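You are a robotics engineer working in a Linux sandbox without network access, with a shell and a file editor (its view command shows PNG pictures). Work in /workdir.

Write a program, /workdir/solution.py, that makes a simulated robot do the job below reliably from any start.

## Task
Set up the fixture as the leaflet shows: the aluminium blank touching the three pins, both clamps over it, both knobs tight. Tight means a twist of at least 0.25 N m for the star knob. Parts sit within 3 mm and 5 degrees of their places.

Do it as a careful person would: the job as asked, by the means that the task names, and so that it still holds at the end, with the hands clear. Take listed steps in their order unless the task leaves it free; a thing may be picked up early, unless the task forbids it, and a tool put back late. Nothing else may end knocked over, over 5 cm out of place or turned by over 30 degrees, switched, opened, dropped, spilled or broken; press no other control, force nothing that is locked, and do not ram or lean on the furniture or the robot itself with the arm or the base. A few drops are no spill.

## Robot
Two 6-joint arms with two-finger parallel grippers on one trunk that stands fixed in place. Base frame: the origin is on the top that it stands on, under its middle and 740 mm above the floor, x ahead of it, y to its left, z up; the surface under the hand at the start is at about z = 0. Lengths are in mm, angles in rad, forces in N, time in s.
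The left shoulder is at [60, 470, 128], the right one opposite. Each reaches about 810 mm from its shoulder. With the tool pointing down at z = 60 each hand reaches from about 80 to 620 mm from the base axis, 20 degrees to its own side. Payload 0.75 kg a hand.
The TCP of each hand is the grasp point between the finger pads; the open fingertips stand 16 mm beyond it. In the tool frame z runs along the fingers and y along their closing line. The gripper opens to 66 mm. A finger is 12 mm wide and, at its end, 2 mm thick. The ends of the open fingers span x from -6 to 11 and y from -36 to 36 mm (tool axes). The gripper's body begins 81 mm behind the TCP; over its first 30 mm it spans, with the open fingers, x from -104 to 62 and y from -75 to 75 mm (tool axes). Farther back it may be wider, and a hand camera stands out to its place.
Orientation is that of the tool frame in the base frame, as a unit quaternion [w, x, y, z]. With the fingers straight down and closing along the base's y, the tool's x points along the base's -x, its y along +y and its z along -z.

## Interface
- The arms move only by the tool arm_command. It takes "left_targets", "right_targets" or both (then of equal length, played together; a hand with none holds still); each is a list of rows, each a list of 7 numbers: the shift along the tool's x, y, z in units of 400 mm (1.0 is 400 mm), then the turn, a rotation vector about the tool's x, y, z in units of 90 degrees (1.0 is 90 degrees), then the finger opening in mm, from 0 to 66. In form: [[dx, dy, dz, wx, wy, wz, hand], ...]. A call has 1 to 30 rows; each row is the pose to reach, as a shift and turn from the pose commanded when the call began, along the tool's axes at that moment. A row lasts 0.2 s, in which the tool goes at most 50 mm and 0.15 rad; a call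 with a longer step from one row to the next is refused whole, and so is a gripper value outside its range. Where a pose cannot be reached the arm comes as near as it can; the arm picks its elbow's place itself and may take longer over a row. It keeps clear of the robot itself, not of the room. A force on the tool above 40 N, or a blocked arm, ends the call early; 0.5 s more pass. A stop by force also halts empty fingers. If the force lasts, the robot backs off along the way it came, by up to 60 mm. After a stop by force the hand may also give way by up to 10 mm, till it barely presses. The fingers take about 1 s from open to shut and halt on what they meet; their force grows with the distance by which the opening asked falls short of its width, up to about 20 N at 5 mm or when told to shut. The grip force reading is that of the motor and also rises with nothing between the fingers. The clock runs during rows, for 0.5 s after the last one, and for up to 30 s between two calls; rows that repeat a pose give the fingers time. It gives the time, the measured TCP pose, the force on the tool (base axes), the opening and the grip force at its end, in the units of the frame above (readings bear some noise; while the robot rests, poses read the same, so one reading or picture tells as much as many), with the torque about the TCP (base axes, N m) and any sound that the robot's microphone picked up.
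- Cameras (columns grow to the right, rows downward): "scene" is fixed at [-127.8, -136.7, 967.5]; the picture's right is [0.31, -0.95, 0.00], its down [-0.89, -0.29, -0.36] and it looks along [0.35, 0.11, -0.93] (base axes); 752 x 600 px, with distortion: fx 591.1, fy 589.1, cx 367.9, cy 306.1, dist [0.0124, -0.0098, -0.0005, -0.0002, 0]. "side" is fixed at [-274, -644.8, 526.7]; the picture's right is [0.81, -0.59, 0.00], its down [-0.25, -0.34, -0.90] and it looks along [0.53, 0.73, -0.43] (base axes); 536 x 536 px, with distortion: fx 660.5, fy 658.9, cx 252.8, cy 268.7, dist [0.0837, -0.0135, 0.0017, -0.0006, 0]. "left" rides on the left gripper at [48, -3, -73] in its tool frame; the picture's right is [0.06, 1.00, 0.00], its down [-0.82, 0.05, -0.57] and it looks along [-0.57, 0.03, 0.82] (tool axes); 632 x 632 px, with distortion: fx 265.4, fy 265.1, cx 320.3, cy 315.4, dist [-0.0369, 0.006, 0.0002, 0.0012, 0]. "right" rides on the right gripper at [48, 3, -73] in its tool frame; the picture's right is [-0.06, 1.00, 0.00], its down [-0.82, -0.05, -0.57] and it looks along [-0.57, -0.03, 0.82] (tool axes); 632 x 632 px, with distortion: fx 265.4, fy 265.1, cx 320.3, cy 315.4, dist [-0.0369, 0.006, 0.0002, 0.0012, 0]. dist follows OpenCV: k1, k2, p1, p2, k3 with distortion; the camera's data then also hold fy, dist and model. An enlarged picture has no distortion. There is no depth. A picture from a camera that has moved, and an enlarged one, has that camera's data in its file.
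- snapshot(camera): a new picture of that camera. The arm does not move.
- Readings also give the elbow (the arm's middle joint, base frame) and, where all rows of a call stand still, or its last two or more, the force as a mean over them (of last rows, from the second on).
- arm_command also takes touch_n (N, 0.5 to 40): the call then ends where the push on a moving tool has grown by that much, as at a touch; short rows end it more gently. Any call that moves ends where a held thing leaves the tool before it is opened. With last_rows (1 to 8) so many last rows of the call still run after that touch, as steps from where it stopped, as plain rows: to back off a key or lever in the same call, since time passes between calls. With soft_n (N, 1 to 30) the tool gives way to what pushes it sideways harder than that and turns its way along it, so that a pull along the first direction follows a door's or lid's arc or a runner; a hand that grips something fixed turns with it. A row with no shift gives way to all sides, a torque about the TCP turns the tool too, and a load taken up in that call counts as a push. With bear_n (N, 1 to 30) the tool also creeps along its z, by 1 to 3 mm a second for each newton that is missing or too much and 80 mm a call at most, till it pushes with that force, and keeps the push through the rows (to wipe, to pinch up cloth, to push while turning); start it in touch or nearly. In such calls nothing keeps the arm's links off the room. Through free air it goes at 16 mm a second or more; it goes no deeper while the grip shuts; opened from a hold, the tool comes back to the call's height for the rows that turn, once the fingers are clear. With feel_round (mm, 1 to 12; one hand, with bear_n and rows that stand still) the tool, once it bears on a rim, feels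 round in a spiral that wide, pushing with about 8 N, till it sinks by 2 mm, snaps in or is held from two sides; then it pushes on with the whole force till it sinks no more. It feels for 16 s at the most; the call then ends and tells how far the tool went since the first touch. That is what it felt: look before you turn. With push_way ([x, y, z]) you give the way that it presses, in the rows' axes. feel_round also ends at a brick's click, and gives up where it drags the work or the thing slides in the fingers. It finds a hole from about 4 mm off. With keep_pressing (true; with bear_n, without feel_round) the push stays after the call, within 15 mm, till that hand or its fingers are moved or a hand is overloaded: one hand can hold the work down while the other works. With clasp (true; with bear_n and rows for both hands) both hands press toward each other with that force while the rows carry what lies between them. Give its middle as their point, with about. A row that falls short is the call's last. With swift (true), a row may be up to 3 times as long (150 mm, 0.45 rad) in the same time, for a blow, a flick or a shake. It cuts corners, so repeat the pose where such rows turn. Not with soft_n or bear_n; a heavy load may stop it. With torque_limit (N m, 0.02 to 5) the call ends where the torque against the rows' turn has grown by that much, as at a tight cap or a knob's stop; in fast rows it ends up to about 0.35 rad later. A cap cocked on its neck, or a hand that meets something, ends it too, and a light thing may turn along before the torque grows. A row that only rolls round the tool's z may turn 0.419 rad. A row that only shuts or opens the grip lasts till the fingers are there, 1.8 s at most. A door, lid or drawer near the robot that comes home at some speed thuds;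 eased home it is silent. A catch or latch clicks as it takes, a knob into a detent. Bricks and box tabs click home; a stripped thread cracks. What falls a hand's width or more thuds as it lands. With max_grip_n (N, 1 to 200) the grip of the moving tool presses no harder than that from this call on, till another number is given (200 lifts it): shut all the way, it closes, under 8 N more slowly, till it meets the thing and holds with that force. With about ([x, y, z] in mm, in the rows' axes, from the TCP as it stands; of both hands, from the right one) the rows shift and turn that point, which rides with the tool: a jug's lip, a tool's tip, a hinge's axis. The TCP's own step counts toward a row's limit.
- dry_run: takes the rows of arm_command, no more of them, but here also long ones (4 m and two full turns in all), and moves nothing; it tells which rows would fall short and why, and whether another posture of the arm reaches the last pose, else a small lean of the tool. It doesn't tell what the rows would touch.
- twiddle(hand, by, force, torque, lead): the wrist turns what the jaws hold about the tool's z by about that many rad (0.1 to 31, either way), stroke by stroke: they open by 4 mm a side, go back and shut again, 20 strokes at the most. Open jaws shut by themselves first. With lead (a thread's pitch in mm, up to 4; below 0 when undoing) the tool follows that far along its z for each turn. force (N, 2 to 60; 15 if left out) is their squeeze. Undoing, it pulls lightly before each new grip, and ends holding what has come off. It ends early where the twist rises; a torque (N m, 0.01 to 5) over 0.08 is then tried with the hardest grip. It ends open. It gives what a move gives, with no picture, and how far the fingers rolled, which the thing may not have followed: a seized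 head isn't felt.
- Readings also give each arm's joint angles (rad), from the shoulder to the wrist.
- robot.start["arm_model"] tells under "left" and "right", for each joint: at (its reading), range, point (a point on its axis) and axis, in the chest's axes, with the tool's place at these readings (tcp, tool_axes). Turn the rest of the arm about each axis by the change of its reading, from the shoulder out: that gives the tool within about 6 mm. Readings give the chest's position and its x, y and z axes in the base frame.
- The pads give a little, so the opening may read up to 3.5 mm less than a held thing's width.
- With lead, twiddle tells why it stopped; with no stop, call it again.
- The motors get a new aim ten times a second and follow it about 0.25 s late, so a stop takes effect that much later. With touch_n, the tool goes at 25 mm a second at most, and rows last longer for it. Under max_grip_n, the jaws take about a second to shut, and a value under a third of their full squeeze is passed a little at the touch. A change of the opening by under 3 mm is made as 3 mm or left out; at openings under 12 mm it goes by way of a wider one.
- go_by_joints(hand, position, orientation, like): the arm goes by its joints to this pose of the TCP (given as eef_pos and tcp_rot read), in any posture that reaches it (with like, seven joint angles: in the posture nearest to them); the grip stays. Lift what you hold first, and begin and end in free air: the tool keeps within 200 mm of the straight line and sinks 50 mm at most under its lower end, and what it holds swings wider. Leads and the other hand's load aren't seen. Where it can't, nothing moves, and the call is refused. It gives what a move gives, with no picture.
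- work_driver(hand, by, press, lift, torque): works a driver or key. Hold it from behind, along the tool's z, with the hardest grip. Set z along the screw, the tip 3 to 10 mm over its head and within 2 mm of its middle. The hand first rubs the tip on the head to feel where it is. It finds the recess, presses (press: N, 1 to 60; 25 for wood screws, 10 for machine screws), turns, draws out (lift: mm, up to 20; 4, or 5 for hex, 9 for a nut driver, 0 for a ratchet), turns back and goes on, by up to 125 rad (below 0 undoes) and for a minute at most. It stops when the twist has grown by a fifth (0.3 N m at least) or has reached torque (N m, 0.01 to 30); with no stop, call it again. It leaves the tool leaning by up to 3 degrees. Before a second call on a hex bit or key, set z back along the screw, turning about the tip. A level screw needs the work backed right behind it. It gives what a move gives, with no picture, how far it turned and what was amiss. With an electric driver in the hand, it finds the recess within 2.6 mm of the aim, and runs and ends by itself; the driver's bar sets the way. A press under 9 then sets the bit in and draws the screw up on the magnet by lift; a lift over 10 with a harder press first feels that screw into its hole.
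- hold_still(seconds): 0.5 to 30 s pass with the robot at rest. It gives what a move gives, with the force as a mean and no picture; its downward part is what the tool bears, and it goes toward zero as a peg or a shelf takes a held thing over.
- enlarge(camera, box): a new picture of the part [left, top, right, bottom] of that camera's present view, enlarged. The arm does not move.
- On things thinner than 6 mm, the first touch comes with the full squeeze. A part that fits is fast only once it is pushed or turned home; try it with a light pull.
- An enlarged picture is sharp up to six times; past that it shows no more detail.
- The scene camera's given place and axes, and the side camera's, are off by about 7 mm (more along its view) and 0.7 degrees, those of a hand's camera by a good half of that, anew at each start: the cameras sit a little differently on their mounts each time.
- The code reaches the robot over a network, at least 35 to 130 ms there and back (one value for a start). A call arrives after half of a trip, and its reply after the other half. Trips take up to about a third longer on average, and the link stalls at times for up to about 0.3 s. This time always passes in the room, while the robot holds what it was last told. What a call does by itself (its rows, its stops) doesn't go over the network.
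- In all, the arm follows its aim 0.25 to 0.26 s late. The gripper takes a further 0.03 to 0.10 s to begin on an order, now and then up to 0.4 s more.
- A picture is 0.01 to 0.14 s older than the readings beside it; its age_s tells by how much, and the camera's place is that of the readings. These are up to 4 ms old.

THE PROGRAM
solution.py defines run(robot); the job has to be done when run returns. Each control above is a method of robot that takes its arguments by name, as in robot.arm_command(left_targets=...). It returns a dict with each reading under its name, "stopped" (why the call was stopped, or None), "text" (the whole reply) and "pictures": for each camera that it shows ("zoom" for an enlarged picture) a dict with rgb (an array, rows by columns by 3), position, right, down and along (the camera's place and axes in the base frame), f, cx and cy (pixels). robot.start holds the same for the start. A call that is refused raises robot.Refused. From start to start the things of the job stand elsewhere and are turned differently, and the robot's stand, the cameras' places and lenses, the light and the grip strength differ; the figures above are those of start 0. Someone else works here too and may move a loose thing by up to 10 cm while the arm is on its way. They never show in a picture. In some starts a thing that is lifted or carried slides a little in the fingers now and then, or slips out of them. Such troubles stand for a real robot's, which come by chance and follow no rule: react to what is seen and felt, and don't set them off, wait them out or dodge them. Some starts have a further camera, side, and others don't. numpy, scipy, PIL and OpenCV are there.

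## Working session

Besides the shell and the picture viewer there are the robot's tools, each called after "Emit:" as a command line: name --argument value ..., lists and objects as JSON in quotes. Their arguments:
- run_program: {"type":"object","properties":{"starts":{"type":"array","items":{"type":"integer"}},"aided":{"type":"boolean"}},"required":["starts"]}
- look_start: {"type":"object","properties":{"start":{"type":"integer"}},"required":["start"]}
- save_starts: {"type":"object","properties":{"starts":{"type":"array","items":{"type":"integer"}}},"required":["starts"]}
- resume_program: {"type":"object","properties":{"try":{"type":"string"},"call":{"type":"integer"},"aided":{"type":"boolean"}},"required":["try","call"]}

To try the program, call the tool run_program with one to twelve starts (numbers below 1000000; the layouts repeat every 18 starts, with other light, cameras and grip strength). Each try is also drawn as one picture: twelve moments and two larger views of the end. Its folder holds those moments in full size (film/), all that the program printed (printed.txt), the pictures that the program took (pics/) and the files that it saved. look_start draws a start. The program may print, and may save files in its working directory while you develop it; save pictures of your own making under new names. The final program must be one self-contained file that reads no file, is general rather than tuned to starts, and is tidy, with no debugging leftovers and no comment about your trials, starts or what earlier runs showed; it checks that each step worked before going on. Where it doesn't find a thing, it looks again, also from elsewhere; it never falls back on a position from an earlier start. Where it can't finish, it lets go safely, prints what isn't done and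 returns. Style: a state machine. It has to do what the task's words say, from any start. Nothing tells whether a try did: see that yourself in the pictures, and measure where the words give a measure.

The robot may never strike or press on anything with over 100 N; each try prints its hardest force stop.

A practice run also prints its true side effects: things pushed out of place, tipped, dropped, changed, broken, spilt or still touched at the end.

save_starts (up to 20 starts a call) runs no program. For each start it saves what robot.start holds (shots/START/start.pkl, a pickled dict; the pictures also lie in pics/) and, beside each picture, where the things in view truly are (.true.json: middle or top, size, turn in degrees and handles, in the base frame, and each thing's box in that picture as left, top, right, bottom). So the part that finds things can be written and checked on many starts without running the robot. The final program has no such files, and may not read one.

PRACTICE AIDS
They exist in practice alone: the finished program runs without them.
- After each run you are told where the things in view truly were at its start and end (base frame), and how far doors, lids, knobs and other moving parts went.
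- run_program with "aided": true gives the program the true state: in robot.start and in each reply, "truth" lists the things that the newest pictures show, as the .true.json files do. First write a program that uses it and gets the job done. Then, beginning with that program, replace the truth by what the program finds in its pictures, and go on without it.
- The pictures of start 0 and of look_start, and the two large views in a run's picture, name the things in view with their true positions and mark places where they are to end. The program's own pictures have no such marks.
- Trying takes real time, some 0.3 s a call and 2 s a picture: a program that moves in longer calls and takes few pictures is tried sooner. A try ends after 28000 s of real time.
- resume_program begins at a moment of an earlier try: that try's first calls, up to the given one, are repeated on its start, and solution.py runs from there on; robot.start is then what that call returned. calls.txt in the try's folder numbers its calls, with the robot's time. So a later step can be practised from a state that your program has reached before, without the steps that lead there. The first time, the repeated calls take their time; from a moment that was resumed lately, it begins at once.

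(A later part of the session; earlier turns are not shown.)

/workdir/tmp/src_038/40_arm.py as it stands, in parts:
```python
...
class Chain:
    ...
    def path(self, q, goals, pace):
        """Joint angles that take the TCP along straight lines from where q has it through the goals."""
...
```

View /workdir/runs/039_start403/film.png

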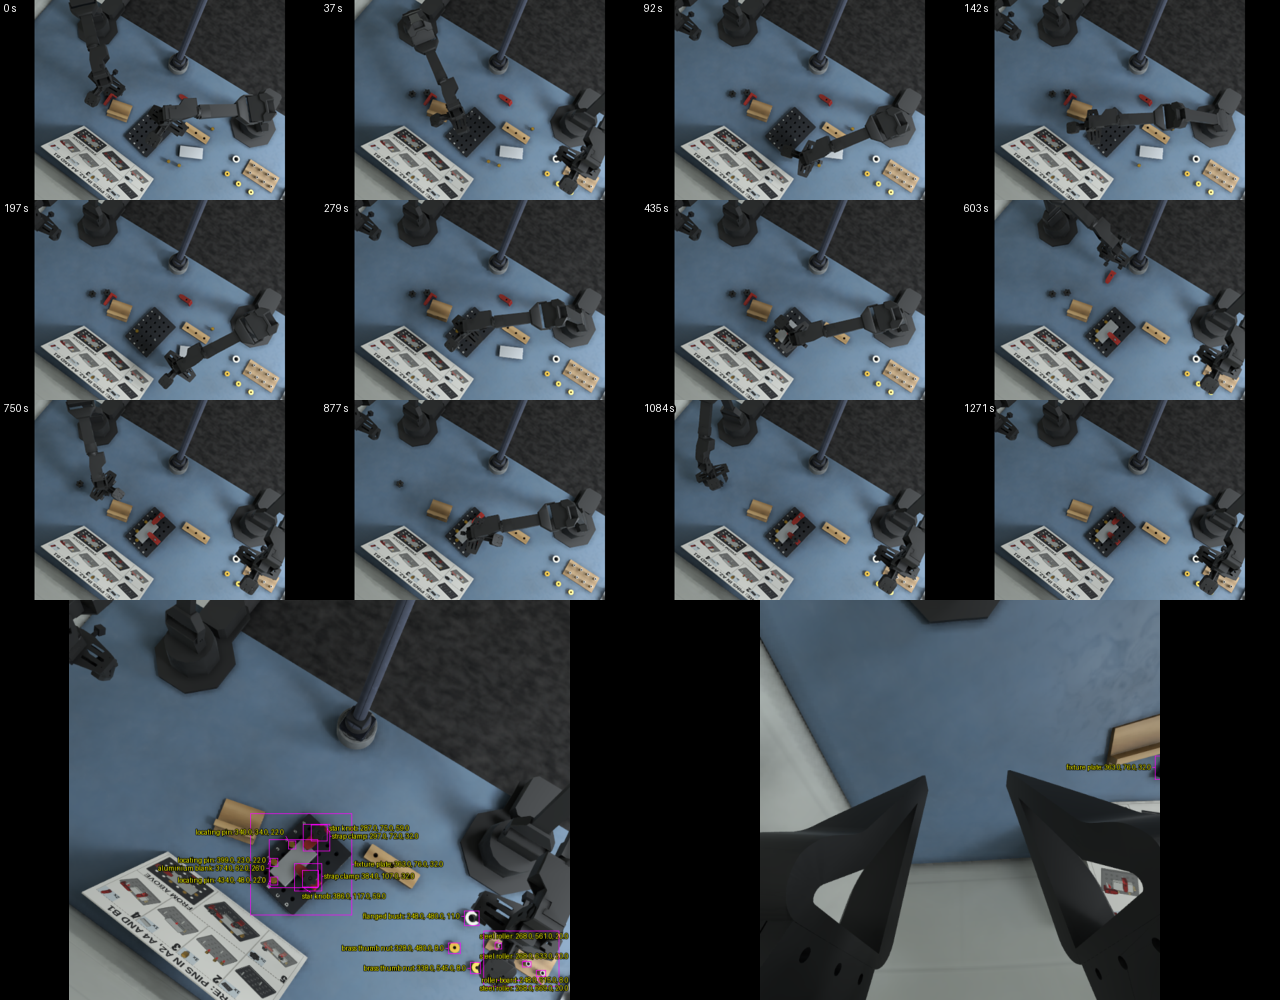

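```bash
cd /workdir && cat src/70_job.py
```

```text
# ---------------------------------------------------------------- the state machine

SURVEYS = ([(300, 170, 280), (430, 250, 280), (150, 250, 280)],
           [(370, 350, 240), (390, 90, 240), (270, 90, 240), (170, 150, 240), (230, 320, 240)])
TIGHT, ENOUGH = 0.42, 0.3                           # N m: the twist aimed at, and the least that is accepted
MOST_TROUBLES, MOST_GRASPS, MOST_SURVEYS = 14, 18, 4        # for each step
MOST_REPAIRS = 3


class State(enum.Enum):
    SURVEY = "look the table over"
    CALIBRATE = "calibrate the arms on the plate"
    NEXT = "turn to the next step"
    LOCATE = "take a close look at a part"
    GRASP = "pick the part up"
    RELAY = "put it down where it is easier to take"
    SEAT = "put it in its place"
    VERIFY = "see whether it sits well"
    TIGHTEN = "screw the knob down"
    RECOVER = "get back to a safe state"
    CHECK = "look the whole fixture over, before each knob and at the end"
    GIVE_UP = "let go"
    DONE = "done"


class Job:
    """Each state is a method of its name that returns the next state, or raises Trouble."""

    def __init__(self, robot):
        self.robot, self.arms = robot, [Arm(robot, side) for side in ("left", "right")]
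        self.rig, self.terrain = Rig(self.arms), Terrain(self.arms)
        self.planner = Planner(self.arms, self.rig, self.terrain)
        self.arm, self.step, self.calibrated = self.arms[0], None, set()
        self.done = {}                              # the finished steps, with their parts' poses on the plate
        self.undo = {}                              # the same for a part that has shifted and those put on after it
        self.shots, self.hints = [], {}             # the last survey, and where it suggests parts of each kind
        self.snags = []                             # the places where a part could not be taken since then
        self.find = self.plan = None                # the part to take, and how
        self.held = None                            # its pose in the tool frame, while it is held
        self.left_at = None                         # its pose on the plate, once it has been let go there
        self.tight, self.checked, self.shunned, self.trouble = False, False, [], None
        self.troubles = self.grasps = self.surveys = self.repairs = 0

    def run(self):
        state = State.SURVEY
        while state is not State.DONE:
            try:
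                state = getattr(self, state.name.lower())()
            except (Trouble, self.robot.Refused, np.linalg.LinAlgError, cv2.error) as trouble:
                self.trouble, self.troubles = trouble, self.troubles + 1
                state = (State.DONE if state is State.GIVE_UP
                         else State.RECOVER if self.troubles <= MOST_TROUBLES else State.GIVE_UP)
        for step in STEPS:
            if step not in self.done:
                print(f"Not done: {step.name}" + (f" ({self.trouble})" if step is self.step else ""))

    # ------------------------------------------------------------ states

    def survey(self):
        if self.surveys == MOST_SURVEYS:
            self.trouble = Trouble("the plate or the part was not found")
            return State.GIVE_UP
        stops, self.surveys = SURVEYS[self.surveys % 2], self.surveys + 1
        self.shots, self.hints, self.snags = [], {}, []
        for arm in sorted(self.arms, key=lambda arm: arm is not self.arm):
            self.arm = arm
            arm.grip(OPEN)
            for stop in [pose((x, arm.sign * y, z), down(0)) for x, y, z in stops] + [arm.parking]:
                self.travel(stop) if self.calibrated else arm.go(stop)
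                self.shots.append(Shot(arm))
                if arm not in self.calibrated:
                    self.rig.see_fingers(arm, self.shots[-1].picture)
                self.sight_plate(self.shots[-1])
        if self.rig.plate is None:
            return State.SURVEY
        self.map_survey()
        return State.CALIBRATE

    def calibrate(self):
        for arm in self.arms[::-1]:
            if arm not in self.calibrated:
                self.use(arm)
                for distance, roll in ((140, 0), (100, 1.4), (100, -1.4)):
                    if self.sight_plate(self.look_at(self.rig.plate[:3, 3], distance, roll)) is not None:
                        self.calibrated.add(arm)
                if arm not in self.calibrated:
                    return State.SURVEY
                self.map_survey()
        return State.NEXT

    def next(self):
        step = next(itertools.chain(reversed(self.undo), (step for step in STEPS if step not in self.done)), None)
        if step is not self.step:
            self.step, self.left_at, self.tight, self.checked, self.shunned = step, None, False, False, []
            self.troubles = self.grasps = self.surveys = 0
        if step in self.undo:
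            self.done.pop(step, None)
            self.find = Find(step.kind, "upright", self.rig.plate @ self.undo[step], PLATE_HEIGHT, 1.0)
            return State.GRASP
        return State.CHECK if step is None or step.kind is KNOB and not self.checked else State.LOCATE

    def locate(self):
        kind, hints = self.step.kind, self.hints_of(self.step.kind)
        if not hints:
            return State.SURVEY
        place = hints.pop(0)
        self.use(min(self.arms, key=lambda arm: stretch(arm, place[:2]) + (arm is not self.arm)))
        self.arm.grip(OPEN)
        shot = self.look_at(place, 115, np.clip(self.arm.q[5], -1.5, 1.5))
        finds = self.loose_parts(shot, kind, place, 170)
        plain = [find for find in finds if find.score > PLAIN]
        if not plain:
            hints[:0] = [find.place for find in finds[:1] if find.score > 0.45 and length(find.place - place) > 30]
            return State.LOCATE
        self.find = min(plain, key=lambda find: length(find.place - place))
        hints[:] = [hint for hint in hints if length(hint - self.find.place) > 40]
        self.terrain.see(shot.view(), self.fixture() + [(kind.body, self.find.pose)], self.find.place)
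        return State.GRASP

    def grasp(self):
        kind, self.grasps = self.step.kind, self.grasps + 1
        if self.grasps > MOST_GRASPS:
            return State.GIVE_UP
        self.terrain.build(self.fixture())
        self.plan = plan = self.planner.grasp(self.step, self.find, self.shunned)
        if plan is None:
            raise Trouble("there is no way to take the part to its place")
        arm, grip = plan.arm, plan.grip
        self.use(arm)
        arm.grip(plan.opening)
        self.shunned.append((arm, plan.goal))
        for _ in range(3):
            self.travel(self.hover(plan.goal, carry(plan.part, kind.body.corners)))
            finds = self.loose_parts(Shot(arm), kind, self.find.place, 45)
            if not finds or finds[0].score < PLAIN - 0.1:
                raise Trouble("the part is not where it was")
            self.find, before = finds[0], plan.goal
            plan.follow(self.find)
            change = step_between(before, plan.goal)
            if length(change[3:]) > 15 * DEG or length(change[:3]) > 25 or abs(change[2]) > 8:
                return State.GRASP
            if length(change[:2]) < 4:
                break
        above = up(plan.goal, (arm.tool - plan.goal)[2, 3])
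        arm.settle(above, within=1.2)
        if arm.press(up(plan.goal, 1), lag=4) > 3.5:
            raise Trouble("the fingers came down on something")
        if arm.force[2] > 7:
            arm.ease()
        else:
            arm.settle(plan.goal, within=0.9)
        arm.grip(0)
        if not grip.fits(arm.width):
            raise Trouble("the fingers did not close on the part")
        self.held = moved(grip.held, step_between(grip.held, inverse(arm.tool) @ plan.part) * [1, 0, 1, 0, 1, 0])
        self.undo.pop(self.step, None)
        arm.go(up(arm.tool, 20), pace=CAREFUL)
        self.sight_load(Shot(arm))
        self.find = None
        if self.undo or not plan.direct:
            return State.RELAY
        self.shunned.pop()
        return State.SEAT

    def relay(self):
        arm, plan, kind = self.arm, self.plan, self.step.kind
        for _ in range(4):
            goals = (self.planner.put_down(self.step, plan, held, plan.stances) for held in (self.held, plan.grip.held))
            goal = next((goal for goal in goals if goal is not None), None)
            if goal is None:
                raise Trouble("there is no room to put the part down")
            self.travel(up(self.resting(goal), 25))
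            shot, middle = Shot(arm), carry(goal @ self.held, kind.middle)
            self.sight_load(shot)
            self.terrain.see(shot.view([(kind.body, shot.tool @ self.held)], 3), self.fixture(), middle)
            self.terrain.build(self.fixture())
            if (self.terrain.space[cells(middle)] > kind.radius
                    and self.planner.effort(arm, up(goal, 5), plan.grip.release) < math.inf):
                break
        arm.settle(up(self.resting(goal), 10), within=0.8)
        arm.press(up(goal, -8), lag=4)
        self.let_go()
        self.hints_of(kind).insert(0, middle)
        if self.undo:
            self.terrain.occupy(middle, kind.radius)
        return State.NEXT

    def seat(self):
        arm, step = self.arm, self.step
        seats = self.planner.seats(arm, step, self.plan.grip, self.held)
        seat = next((seat for _, seat in seats[:4] if arm.reaches(self.rig.plate @ seat @ inverse(self.held))), None)
        if seat is None:
            return State.RELAY
        near = shifted(seat, [3, -3, 0]) if step.kind is BLANK else seat
        self.travel(up(self.rig.plate @ near @ inverse(self.held), step.entry + HOVER))
        goal, tip = self.sight_seat(near)
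        if length((goal - arm.tool)[:2, 3]) > 12:
            return State.SEAT
        arm.settle(up(goal, step.entry + 8), tip, 1.0)
        for aside in (0, 0, X, -X, Y, -Y):
            goal, tip = self.sight_seat(near)
            goal = shifted(goal, aside)
            arm.settle(up(goal, step.entry + 3), tip)
            depth = -0.5 if step.kind is BLANK else 3
            if arm.press(up(goal, step.entry - 5), tip) < 2 and arm.press(up(goal, -depth), tip) < depth + 3:
                break
            arm.ease()
            arm.go(up(arm.tool, (goal - arm.tool)[2, 3] + step.entry + 7), pace=SLOW)
        else:
            raise Trouble("the part does not go into its place")
        if step.kind is BLANK:
            self.slide_home(shifted(goal, self.rig.plate[:3, :3] @ (seat - near)[:3, 3]))
        self.left_at = seat
        self.let_go()
        return State.VERIFY

    def verify(self):
        step, seat = self.step, self.left_at
        seen = self.sight_seated(Shot(self.arm), step, seat)
        if seen is None:
            seen = self.sight_seated(self.look_at(carry(self.rig.plate, seat[:3, 3]), 100, 0), step, seat)
        if seen is not None and step.kind is KNOB:
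            self.left_at = level(*seat[:2, 3], np.clip(seen[2, 3], CLAMP_HEIGHT, THREAD_START), yaw_of(seen))
            if not self.tight:
                return State.TIGHTEN
            if seen[2, 3] > CLAMP_HEIGHT + 3.5:
                self.tight = False
                raise Trouble("the knob is stiff but not down")
        if seen is not None and (step.kind is KNOB or step.sits_well(seat, seen, min(0.2 * self.grasps, 1))):
            self.done[step] = seat
            self.terrain.build(self.fixture())
            return State.NEXT
        self.left_at, self.tight = None, False
        self.hints_of(step.kind).insert(0, carry(self.rig.plate, seat[:3, 3]))
        if seen is None:
            raise Trouble("the part is not in its place")
        self.find = Find(step.kind, "upright", self.rig.plate @ seen, PLATE_HEIGHT, 1.0)
        return State.GRASP

    def tighten(self):
        sixth, on_knob = math.pi / 3, self.rig.plate @ self.left_at @ inverse(SCREWING.held)
        rolls = {arm: self.planner.free_rolls(arm, on_knob) for arm in self.arms}
        arm = max(self.arms, key=lambda arm: (min(np.ptp(rolls[arm]), 3 * sixth), arm is self.arm))
        low, high = rolls[arm]
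        if high - low < 1.5 * sixth:
            raise Trouble("there is no room to turn the knob")
        self.use(arm)
        arm.grip(SCREWING.opening)
        self.travel(up(arm.chain.rolled(on_knob, low + sixth / 2), 45))
        friction, turned, stiff = 0.1, 0.0, False
        while not self.tight:
            if turned > 65:
                raise Trouble("the knob turns without getting tight")
            roll = arm.chain.backward(self.screwing_pose(self.rig.plate))[0][5]
            back = int(roll > high - 0.9) if stiff else math.floor((roll - low) / sixth)
            self.take_knob(roll - back * sixth)
            start = arm.q[5]
            if stiff:
                self.tight, stiff = self.wrench(friction, min(high, start + 0.9)), False
            else:
                try:
                    arm.roll(high - start, torque_limit=0.3)
                    friction = float(np.clip(arm.twist, 0.08, 0.2))
                except Stopped:
                    stiff = True
            angle = arm.q[5] - start
            drop = min(angle / (2 * math.pi) * THREAD_LEAD, self.left_at[2, 3] - CLAMP_HEIGHT)
            self.left_at, turned = self.left_at @ level(0, 0, -drop, -angle), turned + max(angle, 2)
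            arm.grip(SCREWING.opening)
        self.left_at[2, 3] = CLAMP_HEIGHT
        arm.go(up(arm.tool, 45), pace=CAREFUL)
        return State.VERIFY

    def recover(self):
        arm = self.arm
        if self.held is not None:
            arm.grip(0)
            if arm.width > EMPTY:
                arm.go(up(arm.tool, np.clip(120 - arm.tool[2, 3], 0, 30)), pace=CAREFUL)
                return State.RELAY
            self.checked = False
        if self.held is not None or self.find is not None:
            place = arm.tool[:3, 3] * [1, 1, 0] if self.held is not None else self.find.place
            self.hints_of(self.step.kind).insert(0, place)
            self.snags += [place] * (self.held is None)
        self.held = self.find = None
        arm.grip(min(max(arm.width + 12, arm.opening), OPEN))
        arm.go(self.planner.at_height(arm, arm.tool, max(arm.tool[2, 3], 100)), pace=CAREFUL)
        if len(self.calibrated) < len(self.arms):
            return State.SURVEY
        return State.NEXT if self.left_at is None else State.VERIFY

    def check(self):
        self.checked = True
        doubts = self.sight_fixture()
        if self.step is None:
            for step in doubts:
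                print(f"In doubt: {step.name}")
            self.travel(self.arm.parking)
            return State.DONE
        clamped = any(step.kind is KNOB for step in self.done)
        free = [step for step in STEPS if step in self.done and (not clamped or step.site == self.step.site)]
        astray = [step for step in free if doubts.get(step) is not None]
        if astray and self.repairs < MOST_REPAIRS:
            self.repairs += 1
            self.undo = {step: self.done[step] for step in free[free.index(astray[0]):]}
        return State.NEXT

    def give_up(self):
        arm = self.arm
        if self.held is not None:
            arm.press(up(arm.tool, -arm.tool[2, 3]), lag=4)
            self.let_go()
        arm.grip(OPEN)
        self.travel(arm.parking)
        return State.DONE

    # ------------------------------------------------------------ moves

    def use(self, arm):
        """Makes this the working arm, and parks the other."""
        if arm is not self.arm:
            self.travel(self.arm.parking)
            self.arm = arm

    def travel(self, goal):
        arm, loaded = self.arm, self.held is not None
        load = carry(self.held, self.step.kind.body.frame(6)) if loaded else np.zeros((0, 3))
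        for _ in range(3):
            miss = step_between(arm.tool, goal)
            if length(miss[:3]) < 6 and length(miss[3:]) < 3 * DEG:
                return
            arm.go(*self.planner.route(arm, goal, load), pace=CARRYING if loaded else FAST)
        if length((goal - arm.tool)[:3, 3]) > 20:
            raise Trouble("the arm does not get there")

    def hover(self, goal, corners):
        """The goal, raised till the fingertips clear the part with these corners and any clutter."""
        return up(goal, max(corners[:, 2].max(), CLUTTER_HEIGHT) + 13 - lowest(goal, self.arm.opening))

    def resting(self, goal):
        """The goal, at the height at which the load touches the table."""
        return up(goal, -carry(goal @ self.held, self.step.kind.body.corners)[:, 2].min())

    def let_go(self):
        arm, self.held = self.arm, None
        arm.ease()
        arm.grip(self.plan.grip.release)
        arm.go(up(arm.tool, 50), pace=CAREFUL)

    def slide_home(self, home):
        """Slides the blank against the two pins and then against the third, and leans on them lightly."""
        arm, axes = self.arm, self.rig.plate[:3, :3]
        arm.ease()
        for x, y in ((3, 0), (0, 1), (-2, 2), (-2, 2), (-2, 2), (-1, 1)):
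            arm.go(shifted(home, axes @ [x, y, 0.5]), pace=SLOW)
            beyond = np.clip((arm.tool - home)[:3, 3] @ axes, (-2, 0, 0), (0, 2, 0))
            home = shifted(home, axes @ beyond)

    def screwing_pose(self, plate):
        """The tool's pose on the knob, with the roll that is nearest to its present one."""
        poses = [plate @ self.left_at @ spin @ inverse(SCREWING.held) for spin in KNOB.spins]
        return min(poses, key=lambda T: abs(self.arm.chain.backward(T)[0][5] - self.arm.q[5]))

    def take_knob(self, roll):
        """Turns the open hand to that roll, centres it on the knob and shuts it."""
        arm = self.arm
        if abs(roll - arm.q[5]) > 0.2:
            arm.roll(roll - arm.q[5])
        plate = self.sight_plate(Shot(arm), [(KNOB.body, self.rig.plate @ self.left_at)])
        goal = self.screwing_pose(self.rig.plate if plate is None else plate)
        if (arm.tool - goal)[2, 3] > 10:
            arm.settle(up(goal, 20), within=1.2)
        arm.settle(goal, within=0.9)
        arm.grip(0)
        if not SCREWING.fits(arm.width):
            raise Trouble("the fingers did not close on the knob's flats")

    def wrench(self, friction, limit):
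        """Turns the knob on in short steps, till it is tight or pries the fingers apart. Tells if it is tight."""
        arm, width, most = self.arm, self.arm.width, 0.0
        while arm.q[5] < limit and most < TIGHT and arm.width < width + 1.2:
            arm.roll(0.07)
            most = max(most, arm.twist - friction)
        return most > ENOUGH

    # ------------------------------------------------------------ looks

    def fixture(self, plate=None, without=None):
        """The solids of the plate and of what is on it."""
        plate = self.rig.plate if plate is None else plate
        return [(PLATE.body, plate), (STUD_RODS, plate)] + [
            (step.kind.body, plate @ seat) for step, seat in self.done.items() if step is not without]

    def map_survey(self):
        self.terrain.clutter[:] = True
        for shot in self.shots:
            self.terrain.see(shot.view(), self.fixture())
        self.terrain.build(self.fixture())

    def look_at(self, place, distance, roll):
        goal = self.planner.viewpoint(self.arm, place, distance, roll)
        if goal is None:
            raise Trouble("there is nowhere to look from")
        self.travel(goal)
        return Shot(self.arm)

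    def loose_parts(self, shot, kind, near=None, within=math.inf):
        """The parts of that kind in the shot, other than those in place and those in the leaflets' pictures."""
        def wanted(place):
            return (((place[:2] > WORK_AREA[0]) & (place[:2] < WORK_AREA[1])).all()
                    and self.terrain.height(place) < 70 and (near is None or length((place - near)[:2]) < within))

        covers = [(solid, T) for solid, T in self.fixture()[2:] if solid is not BLANK.body]
        search = functools.partial(find_parts, kind=kind, floor=self.planner.floor, wanted=wanted, former=self.find)
        finds = search(shot.view(self.fixture() if kind is KNOB else covers, 2.0))
        if near is not None and all(find.score < PLAIN for find in finds):
            view = shot.view(covers, 2.0)
            finds += search(view, split=True)
            finds += knob_on_plate(view, self.rig.plate, wanted) if kind is KNOB else []
        for find in finds:
            find.score -= 0.05 * sum(length(find.place - snag) < 25 for snag in self.snags)
        return sorted(finds, key=lambda find: -find.score)

    def hints_of(self, kind):
        """The places that are still to be tried for such a part, the likeliest first and the plate last."""
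        if kind not in self.hints:
            self.hints[kind] = []
            finds = [find for shot in self.shots for find in self.loose_parts(shot, kind)]
            for find in sorted(finds, key=lambda find: -find.score):
                if find.score > 0.4 and all(length(find.place - hint) > 35 for hint in self.hints[kind]):
                    self.hints[kind].append(find.place)
            self.hints[kind].append(self.rig.plate[:3, 3].copy())
        return self.hints[kind]

    def sight_plate(self, shot, covers=()):
        """Where the shot, which has to be the newest, shows the plate; None if it does not."""
        def fitted(guess):
            return fit_plate(shot.view([*covers, *self.fixture(guess)[1:]]), guess)

        tracked = fitted(self.rig.plate) if shot.arm in self.calibrated else None
        sightings = [] if tracked is None else [tracked]
        if tracked is None or tracked.score < 0.7:
            guess = find_plate(shot.view(covers))
            sightings += [] if guess is None else [fitted(guess)]
            sightings += [fitted(seen.pose @ pose(PITCH * way)) for seen in sightings for way in (X, -X, Y, -Y)]
        seen = max(sightings, key=lambda sighting: sighting.score, default=None)
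        if seen is None or seen.count < 80 or seen.score < (0.5 if seen is tracked else PLAIN_PLATE):
            return None
        from_tool = inverse(shot.tool) @ seen.pose
        return shot.tool @ from_tool if self.rig.see_plate(shot.arm, seen) else None

    def sight_load(self, shot):
        """Finds how the part lies in the fingers, where it may have slid. Tells whether that could be seen."""
        kind, view = self.step.kind, shot.view()
        if shot.width < EMPTY:
            raise Trouble("the part has slipped out")
        view.camera = shot.arm.mount
        pivot, sigma = carry(inverse(self.held), PINCH), np.r_[3, 1, 3, kind.wobble]
        seen = fit(view, kind, self.held, sigma, pivot=pivot)
        if seen.score < 0.65:
            slides, leans = ((0, 5, 11, 17), (0,)) if kind is PIN else ((0, 5), (-20, 0, 20))
            starts = [slipped(self.held, *slip) for slip in itertools.product((-5, 0, 5), slides, leans)]
            seen = max([seen] + [fit(view, kind, T, sigma, pivot=pivot) for T in starts],
                       key=lambda other: (1 + other.score) * overlap(view, kind, other.pose) + 0.25 * (other is seen))
        if kind is PIN and seen.score < 0.85:
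            sigma[4] = 3 * DEG
            tipped = [fit(view, kind, slipped(seen.pose, 0, 0, lean), sigma, pivot=pivot) for lean in (-7, 0, 7)]
            tipped = [other for other in tipped if angle_between(view.eye(other.pose), Z) > 9 * DEG]    # not end on
            seen = max([seen] + tipped, key=lambda other: other.score + 0.1 * (other is seen))
        if seen.score < 0.35:
            return False
        self.held = seen.pose
        return True

    def sight_seat(self, seat):
        """The tool pose that takes the held part to the seat, and the part's tip in the tool frame."""
        shot = Shot(self.arm)
        if not self.sight_load(shot):
            raise Trouble("the part is not seen in the fingers")
        plate = self.sight_plate(shot, [(self.step.kind.body, shot.tool @ self.held)])
        goal = (self.rig.plate if plate is None else plate) @ seat @ inverse(self.held)
        return goal, carry(self.held, self.step.tip)

    def sight_seated(self, shot, step, seat):
        """The pose on the plate of the part that should be at the seat; None if it is not seen there."""
        kind = step.kind
        plate = self.sight_plate(shot, [(kind.body, self.rig.plate @ seat)])
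        plate = self.rig.plate if plate is None else plate
        higher = [(solid, T) for solid, T in self.fixture(plate, step)[2:]
                  if carry(T, solid.corners)[:, 2].max() > carry(plate @ seat, kind.body.corners)[:, 2].max() + 2]
        view = shot.view(higher)
        if kind is KNOB:
            starts = [plate @ level(*seat[:2, 3], z, yaw_of(seat) + yaw * DEG)
                      for z in (CLAMP_HEIGHT, THREAD_START) for yaw in (0, 20, 40)]
            edges = functools.partial(outline, colour=DARK_ON_RED)
            seen = max((fit(view, kind, T, spread(0.5, 3, 1, 8), pivot=kind.middle, edges=edges) for T in starts),
                       key=Sighting.matched)
            there = coloured_share(view, kind, seen.pose, is_red) < 0.15
        else:
            seen = fit(view, kind, plate @ seat, spread(3, 3, 1, 4), (5, 3, 1.5, 0.8, 0.5), pivot=kind.middle)
            there = coloured_share(view, kind, seen.pose, kind.shade) > 0.35 and seen.score > 0.3
        return inverse(plate) @ seen.pose if there else None

    def sight_fixture(self):
        """The finished steps whose parts look amiss from three sides, with their poses, or None if not seen."""
        doubts = self.done
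        for roll in (0, 1.5, -1.5):
            middle = np.mean([carry(self.done[step], step.kind.middle) for step in doubts], 0)
            shot = self.look_at(carry(self.rig.plate, middle), 120, roll)
            doubts = {step: seen for step in doubts for seen in [self.sight_seated(shot, step, self.done[step])]
                      if seen is None or not step.sits_well(self.done[step], seen, 0.7)}
            if not doubts:
                break
        return doubts


def run(robot):
    Job(robot).run()
```

```bash
cd /workdir && cat dev/trace.py; cat dev/judge.py; head -5 runs/039_start403/calls.txt; ls runs/039_start403/pics | wc -l; ls runs/039_start403/pics | head -8; for d in runs/039_start*; do echo $d $(awk '{print $4}' $d/calls.txt | sort | uniq -c | tr '\n' ' '); done
```

```text
# ---- development tracing
import pickle, time as _time, traceback as _tb
np.set_printoptions(precision=1,suppress=True,linewidth=200)
LOG=[]; REPLAY=None; KEEP=True
def P(*a):
    with open('out.txt','a') as f: print('[%d]'%(len(LOG)-1),*a,file=f)
def deg(s): s=np.array(s,float); s[3:]/=DEG; return s
def _pack(r):
    if not r.get('pictures'): return r
    return {**r,'pictures':{k:{**p,'rgb':cv2.imencode('.png',np.asarray(p['rgb']))[1].tobytes()} for k,p in r['pictures'].items()}}
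def _unpack(r):
    if not r.get('pictures'): return r
    return {**r,'pictures':{k:{**p,'rgb':cv2.imdecode(np.frombuffer(p['rgb'],np.uint8),1)} for k,p in r['pictures'].items()}}
class Rec:
    def __init__(s,r):
        s._r=r; s.Refused=r.Refused
        if not LOG: s.start=r.start; LOG.append(('start',{},_pack(s.start)))
    def __getattr__(s,n):
        def g(**kw):
            try: r=getattr(s._r,n)(**kw)
            except s.Refused as e: LOG.append(('refused',kw,{})); raise
            LOG.append((n,kw,_pack(r) if n=='snapshot' else {**r,'pictures':{}}))
            if n=='snapshot':
                for p in r['pictures'].values(): p['_t']=len(LOG)-1
            if r.get('stopped'): P('STOPPED',r['stopped'][:110])
            if n=='dry_run' and 'fall short' in r['text']: P('dry',r['text'][:150].replace('\n',' '))
            if n=='arm_command' and 'out of reach' in r['text']: P('SHORT',r['text'][r['text'].index('out of reach'):][:160].replace('\n',' '))
            return r
        return g
import io, zlib
CHECKS=[]
class _Out(pickle.Pickler):
    def persistent_id(s,o):
        if isinstance(o,type) and globals().get(o.__name__) is o and o.__name__!='Rotation': return ('name',o.__name__)
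        if isinstance(o,Rec): return ('robot',0)
        if isinstance(o,Kind): return ('name',NAMES[o].upper())
        if isinstance(o,Step): return ('step',STEPS.index(o))
        if isinstance(o,dict) and '_t' in o: return ('pic',o['_t'])
        if isinstance(o,np.ndarray) and o.dtype==np.float32 and o.size>1e5: return ('none',0)
class _In(pickle.Unpickler):
    def persistent_load(s,p):
        k,v=p
        if k=='pic': return {**list(_unpack(LOG[v][2])['pictures'].values())[0],'_t':v}
        return globals()[v] if k=='name' else s.robot if k=='robot' else STEPS[v] if k=='step' else None
def checkpoint(job,name):
    f=io.BytesIO(); _Out(f).dump({**job.__dict__,'trouble':None}); CHECKS.append((len(LOG)-1,name,zlib.compress(f.getvalue(),1)))
def restore(robot,folder,call,name=None):
    LOG[:]=pickle.load(open('/workdir/runs/%s/log.pkl'%folder,'rb'))[:call+1]
    _,name,data=[c for c in pickle.load(open('/workdir/runs/%s/checks.pkl'%folder,'rb')) if c[0]==call and name in (None,c[1])][0]
    rec=Rec(robot); rec.start=_unpack(LOG[0][2]); job=Job(rec)
    u=_In(io.BytesIO(zlib.decompress(data))); u.robot=rec; job.__dict__.update(u.load())
    job.terrain.robot=Terrain(job.arms).robot
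    if job.rig.plate is not None: job.terrain.build(job.fixture())
    def first(): del job.survey; return State[name.upper()]
    job.survey=first
    return job
NAMES={PIN:'pin',BLANK:'blank',CLAMP:'clamp',KNOB:'knob',PLATE:'plate'}
def note(view,items,name,zoom=1.3):
    im=(255*(view.rgb[:,:,::-1]/255)**0.75).astype(np.uint8)
    im=cv2.resize(im,None,fx=zoom,fy=zoom,interpolation=cv2.INTER_CUBIC)
    for k,T in items:
        for p in (view.project(carry(T,outline(view,k,T)[0]))+0.5)*zoom-0.5:
            if np.abs(p).max()<5000: cv2.circle(im,tuple(np.int32(p*16)),11,(0,255,0),-1,cv2.LINE_AA,4)
    cv2.imwrite('n%04d_%s.jpg'%(len(LOG)-1,name),im[:int(im.shape[0]*0.7)])
def wrap_method(cls,name,after):
    f=getattr(cls,name)
    def g(self,*a,**k):
        n=len(LOG); r=f(self,*a,**k); after(self,r,len(LOG)-n,*a,**k); return r
    setattr(cls,name,g)
def _state(name):
    f=getattr(Job,name)
    def g(self):
        t=[l[2]['time_s'] for l in LOG[-30:] if 'time_s' in l[2]]
        P('==',name.upper(),self.step.name if self.step else '',self.arm.side,'t=%d'%(t[-1] if t else 0))
        checkpoint(self,name)
        try: return f(self)
        except Exception as e: P('!!',type(e).__name__,str(e)[:150]); raise
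    setattr(Job,name,g)
for _s in State:
    if _s is not State.DONE: _state(_s.name.lower())
def _parts(self,r,n,shot,kind,near=None,within=None):
    P(' parts',NAMES[kind],[(f.rest,*np.round(f.place).astype(int).tolist(),round(float(f.score),2),f.floor) for f in r if f.score>0.4][:4])
    if near is not None: note(shot.view(),[(kind,f.pose) for f in r[:2]],'find')
    VIEWS.append(dict(call=len(LOG)-1,shot=_shot(shot),kind=NAMES[kind],near=near,within=within,plate=self.rig.plate,done={s.name:T for s,T in self.done.items()}))
VIEWS=[]
def _shot(shot): return dict(index=shot.picture['_t'],side=shot.arm.side,tool=shot.tool,mount=shot.arm.mount,width=shot.width)
wrap_method(Job,'loose_parts',_parts)
_fit=fit; FITS=[]
def fit(view,kind,start,*a,**k):
    r=_fit(view,kind,start,*a,**k); FITS[:]=[f for f in FITS[-30:] if f[0] is view]+[(view,kind,start,r)]; return r
def _load(self,r,n,shot):
    view,kind,start,seen=([f for f in FITS if f[3].pose is self.held] or FITS[:1])[-1]
    P(' load %.2f'%seen.score if r else ' !! load unseen',deg(step_between(start,seen.pose)),'vs plan',deg(step_between(self.plan.grip.held,seen.pose)),'w',shot.width); note(view,[(kind,seen.pose)],'load')
wrap_method(Job,'sight_load',_load)
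def _seated(self,r,n,shot,step,seat):
    view,kind,start,seen=max(FITS[-6:],key=lambda f:f[3].matched()) if step.kind is KNOB else FITS[-1]
    P(' seated',step.name,'%.2f'%seen.score,'share %.2f'%coloured_share(view,kind,seen.pose,is_red if kind is KNOB else kind.shade),deg(step_between(start,seen.pose)),'z %.1f'%(r[2,3] if r is not None else 0),None if r is None else step.sits_well(seat,r)); note(view,[(kind,seen.pose)],'seated_'+NAMES[kind])
wrap_method(Job,'sight_seated',_seated)
_sp=Rig.see_plate
def _see_plate(self,arm,seen):
    P(' plate %.2f'%seen.score,seen.count,deg(step_between(self.plate,seen.pose)) if self.plate is not None else seen.pose[:3,3]); return _sp(self,arm,seen)
Rig.see_plate=_see_plate
wrap_method(Job,'sight_plate',lambda self,r,n,*a:r is None and P(' no plate'))
wrap_method(Rig,'see_fingers',lambda self,r,n,*a:P(' fingers',r))
wrap_method(Arm,'press',lambda self,r,n,goal,tip=PINCH,**k:P(' press',n,carry(self.tool,tip)-carry(goal,tip),'strain %.1f'%self.strain,'F',self.force))
wrap_method(Arm,'settle',lambda self,r,n,goal,tip=PINCH,within=0:P(' settle',n,carry(self.tool,tip)-carry(goal,tip)))
wrap_method(Arm,'roll',lambda self,r,n,angle,**k:P(' roll %.2f -> %.2f twist %.2f w %.1f'%(angle,self.q[5],self.twist,self.width),self.force))
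def _plan(self,r,n,*a):
    global LASTFIND; LASTFIND=a[1]
    if r: P(' plan',r.arm.side,'direct' if r.direct else 'relay','w',r.grip.width,'o',r.opening,'c',r.grip.cost,'tilt %d'%(angle_between(r.goal[:3,2],-Z)/DEG),'at',r.goal[:3,3],'q',r.arm.chain.backward(r.goal)[0],'effort %.1f'%self.effort(r.arm,r.goal,r.opening))
wrap_method(Planner,'grasp',_plan)
wrap_method(Planner,'route',lambda self,r,n,arm,goal,load:len(load) and P(' route',np.array([T[:3,3] for T in r[::2]]).round().astype(int).tolist()))
wrap_method(Planner,'put_down',lambda self,r,n,*a:P(' put down',None if r is None else (r[:3,3],r[2,:3])))
def _map(self,r,n):
    t=self.terrain; cv2.imwrite('map%04d.png'%len(LOG),np.dstack([np.clip(t.firm[2]+40,0,255),np.clip(t.loose[2]+40,0,255),np.clip(t.loose[2]+40,0,255)])[::-1,::-1].astype(np.uint8))
wrap_method(Job,'map_survey',_map)
def run(robot):
    global JOB
    t0=_time.process_time()
    try: JOB=restore(robot,*REPLAY) if REPLAY else Job(Rec(robot)); JOB.run()
    except Exception: P(_tb.format_exc())
    P('cpu %.0f'%(_time.process_time()-t0)); pickle.dump(LOG,open('log.pkl','wb')); pickle.dump(VIEWS,open('views.pkl','wb')); pickle.dump(CHECKS,open('checks.pkl','wb'))
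# python3 dev/judge.py 0NN : troubles and self-reports of the runs of a batch
import sys,glob,re
for d in sorted(glob.glob('/workdir/runs/%s_start*'%sys.argv[1]),key=lambda d:int(d.split('start')[1])):
    L=open(d+'/out.txt').read().split('\n'); tw=[]; cur=0
    for l in L:
        if '== TIGHTEN' in l: tw.append(0)
        m=re.search(r'roll 0.07 .* twist (\S+)',l)
        if m and tw: tw[-1]=max(tw[-1],float(m.group(1)))
    print(d.split('/')[-1],'twist',tw,'relays',sum('== RELAY' in l for l in L),open(d+'/printed.txt').read()[:200].replace('\n','; '))
    st=''
    for l in L:
        if '== ' in l: st=l.split('== ')[1][:24]
        if '!!' in l or 'Traceback' in l: print('    ',st,'|',l[:100])
1 1.4 s arm_command
2 2.8 s arm_command
3 2.9 s snapshot
4 5.4 s arm_command
5 5.5 s snapshot
232
000_left.json
000_left.png
000_right.json
000_right.png
000_scene.json
000_scene.png
000_side.json
000_side.png
runs/039_start400 471 arm_command 33 dry_run 85 snapshot
runs/039_start401 450 arm_command 33 dry_run 85 snapshot
runs/039_start402 464 arm_command 33 dry_run 86 snapshot
runs/039_start403 612 arm_command 53 dry_run 112 snapshot
runs/039_start404 481 arm_command 37 dry_run 89 snapshot
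runs/039_start405 494 arm_command 37 dry_run 89 snapshot
runs/039_start406 494 arm_command 39 dry_run 91 snapshot
runs/039_start407 461 arm_command 33 dry_run 85 snapshot
runs/039_start408 462 arm_command 33 dry_run 85 snapshot
runs/039_start409 481 arm_command 35 dry_run 90 snapshot
```

```bash
cd /workdir && cat > tmp/sheet.py <<'E'
import sys,glob,cv2,numpy as np,os
d=sys.argv[1]; a=int(sys.argv[2]); b=int(sys.argv[3])
fs=[f for f in sorted(glob.glob(d+'/pics/*.png')) if not os.path.basename(f).startswith('000_')][a:b]
T=[]
for f in fs:
    im=cv2.imread(f)[60:420,110:530]
    im=(255*(cv2.resize(im,(175,150),interpolation=cv2.INTER_AREA)/255)**0.7).astype(np.uint8)
    cv2.putText(im,os.path.basename(f)[:5],(2,12),0,0.42,(0,255,255),1); T.append(im)
n=11
while len(T)%n: T.append(np.zeros_like(T[0]))
cv2.imwrite(sys.argv[4],np.vstack([np.hstack(T[i:i+n]) for i in range(0,len(T),n)]))
E
for s in 403 404 405 406 409; do python3 tmp/sheet.py runs/039_start$s 14 200 tmp/sheet_$s.png; done; ls runs/039_start403/pics | sed -n 9,14p; cat runs/039_start403/pics/$(ls runs/039_start403/pics | grep json | sed -n 40p) | head -c 700
```

```text
003_left.json
003_left.png
006_left.json
006_left.png
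008_left.json
008_left.png
{"position": [316.1, 327.6, 139.8], "right": [0.8523, 0.5222, -0.0299], "down": [0.4296, -0.6662, 0.6096], "along": [0.2984, -0.5324, -0.7921], "f": 265.4, "cx": 320.3, "cy": 315.4, "fy": 265.1, "dist": [-0.0369, 0.006, 0.0002, 0.0012, 0], "model": "radial", "age_s": 0.039}
```

View /workdir/tmp/sheet_403.png

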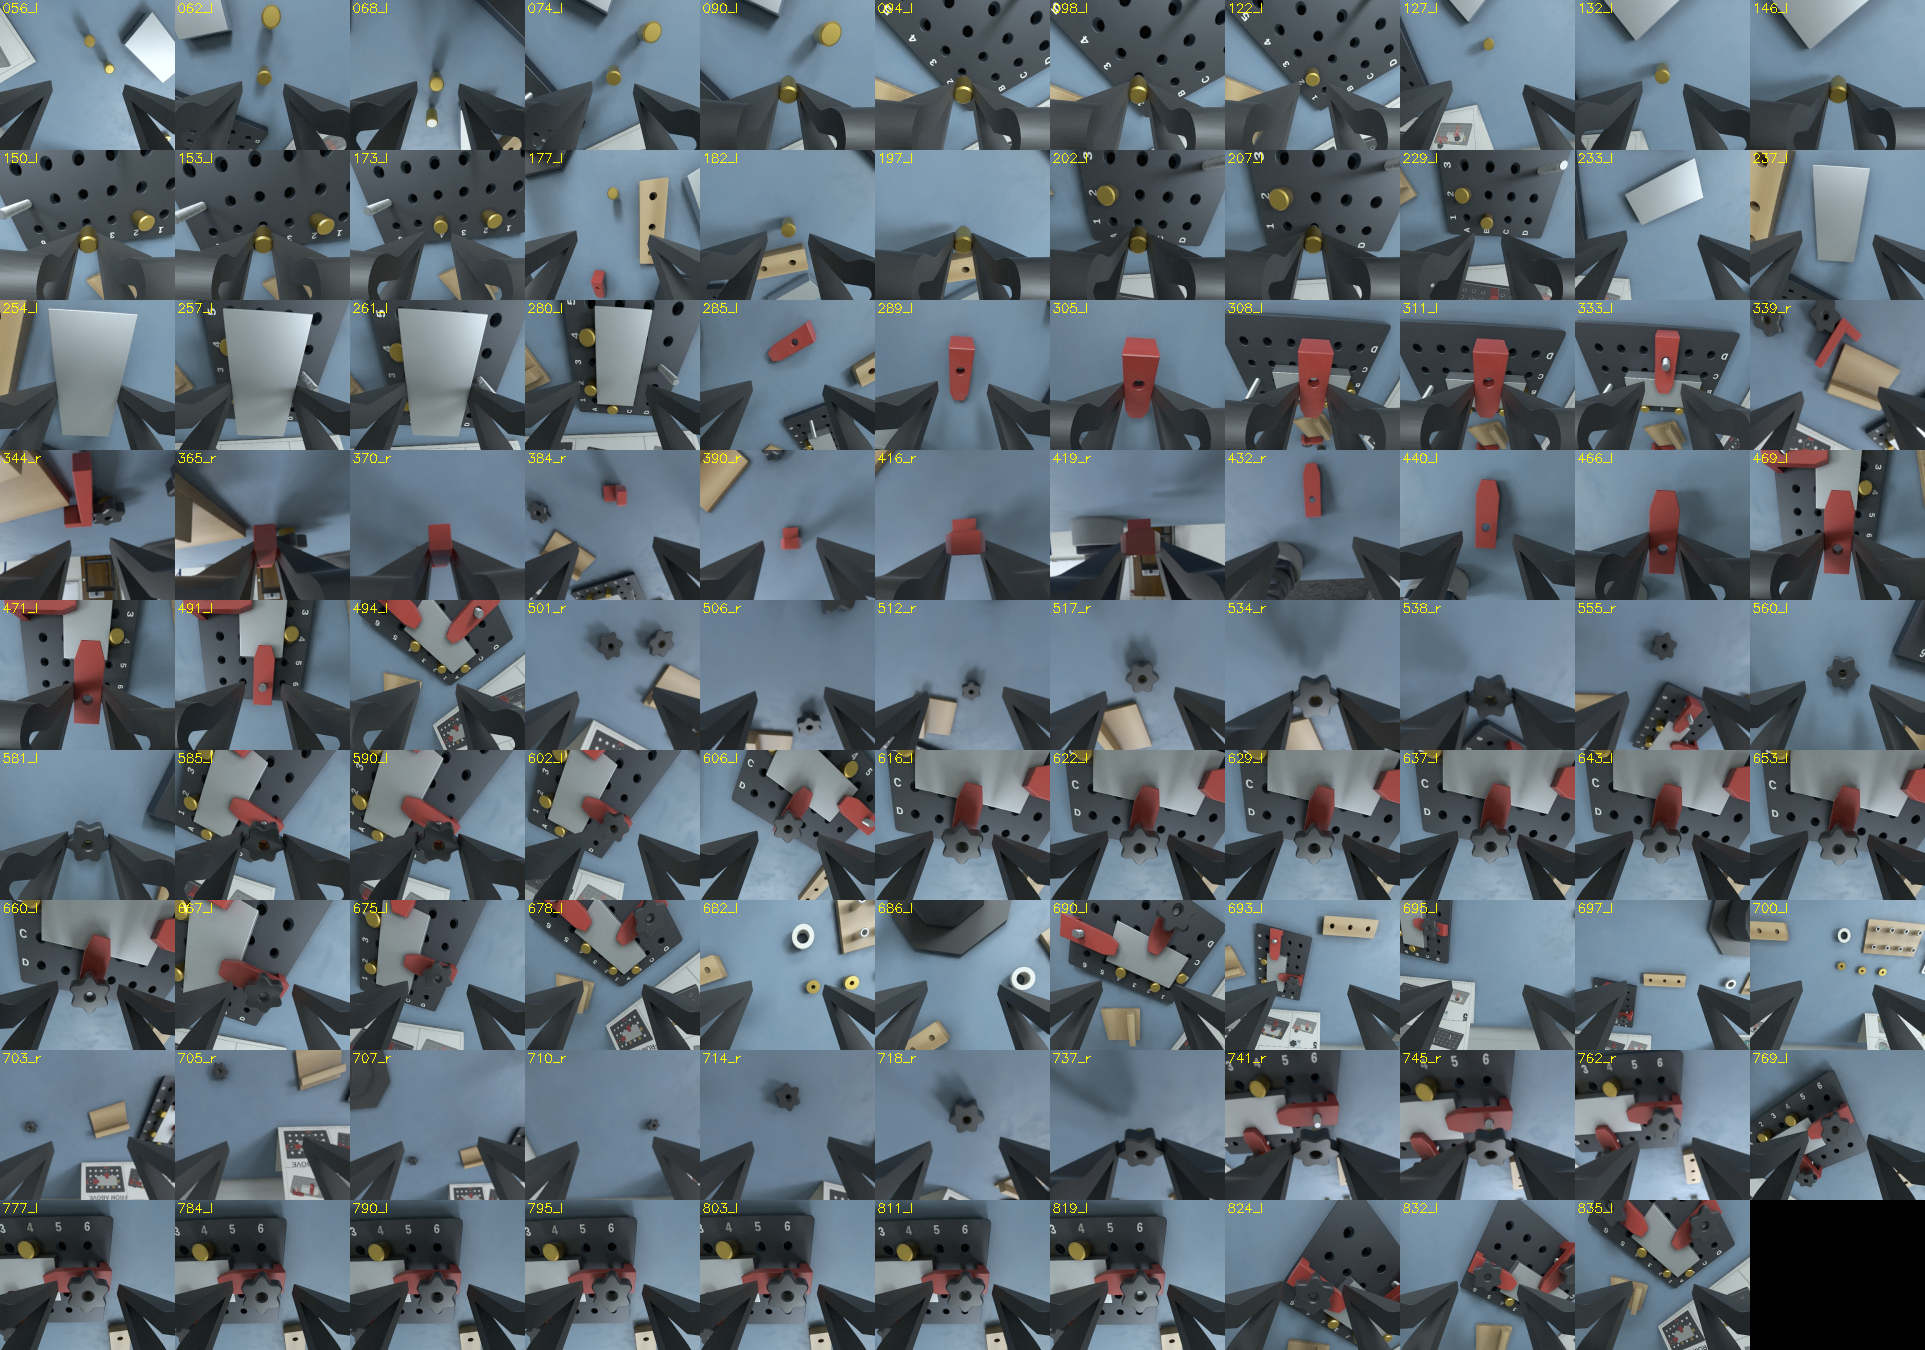

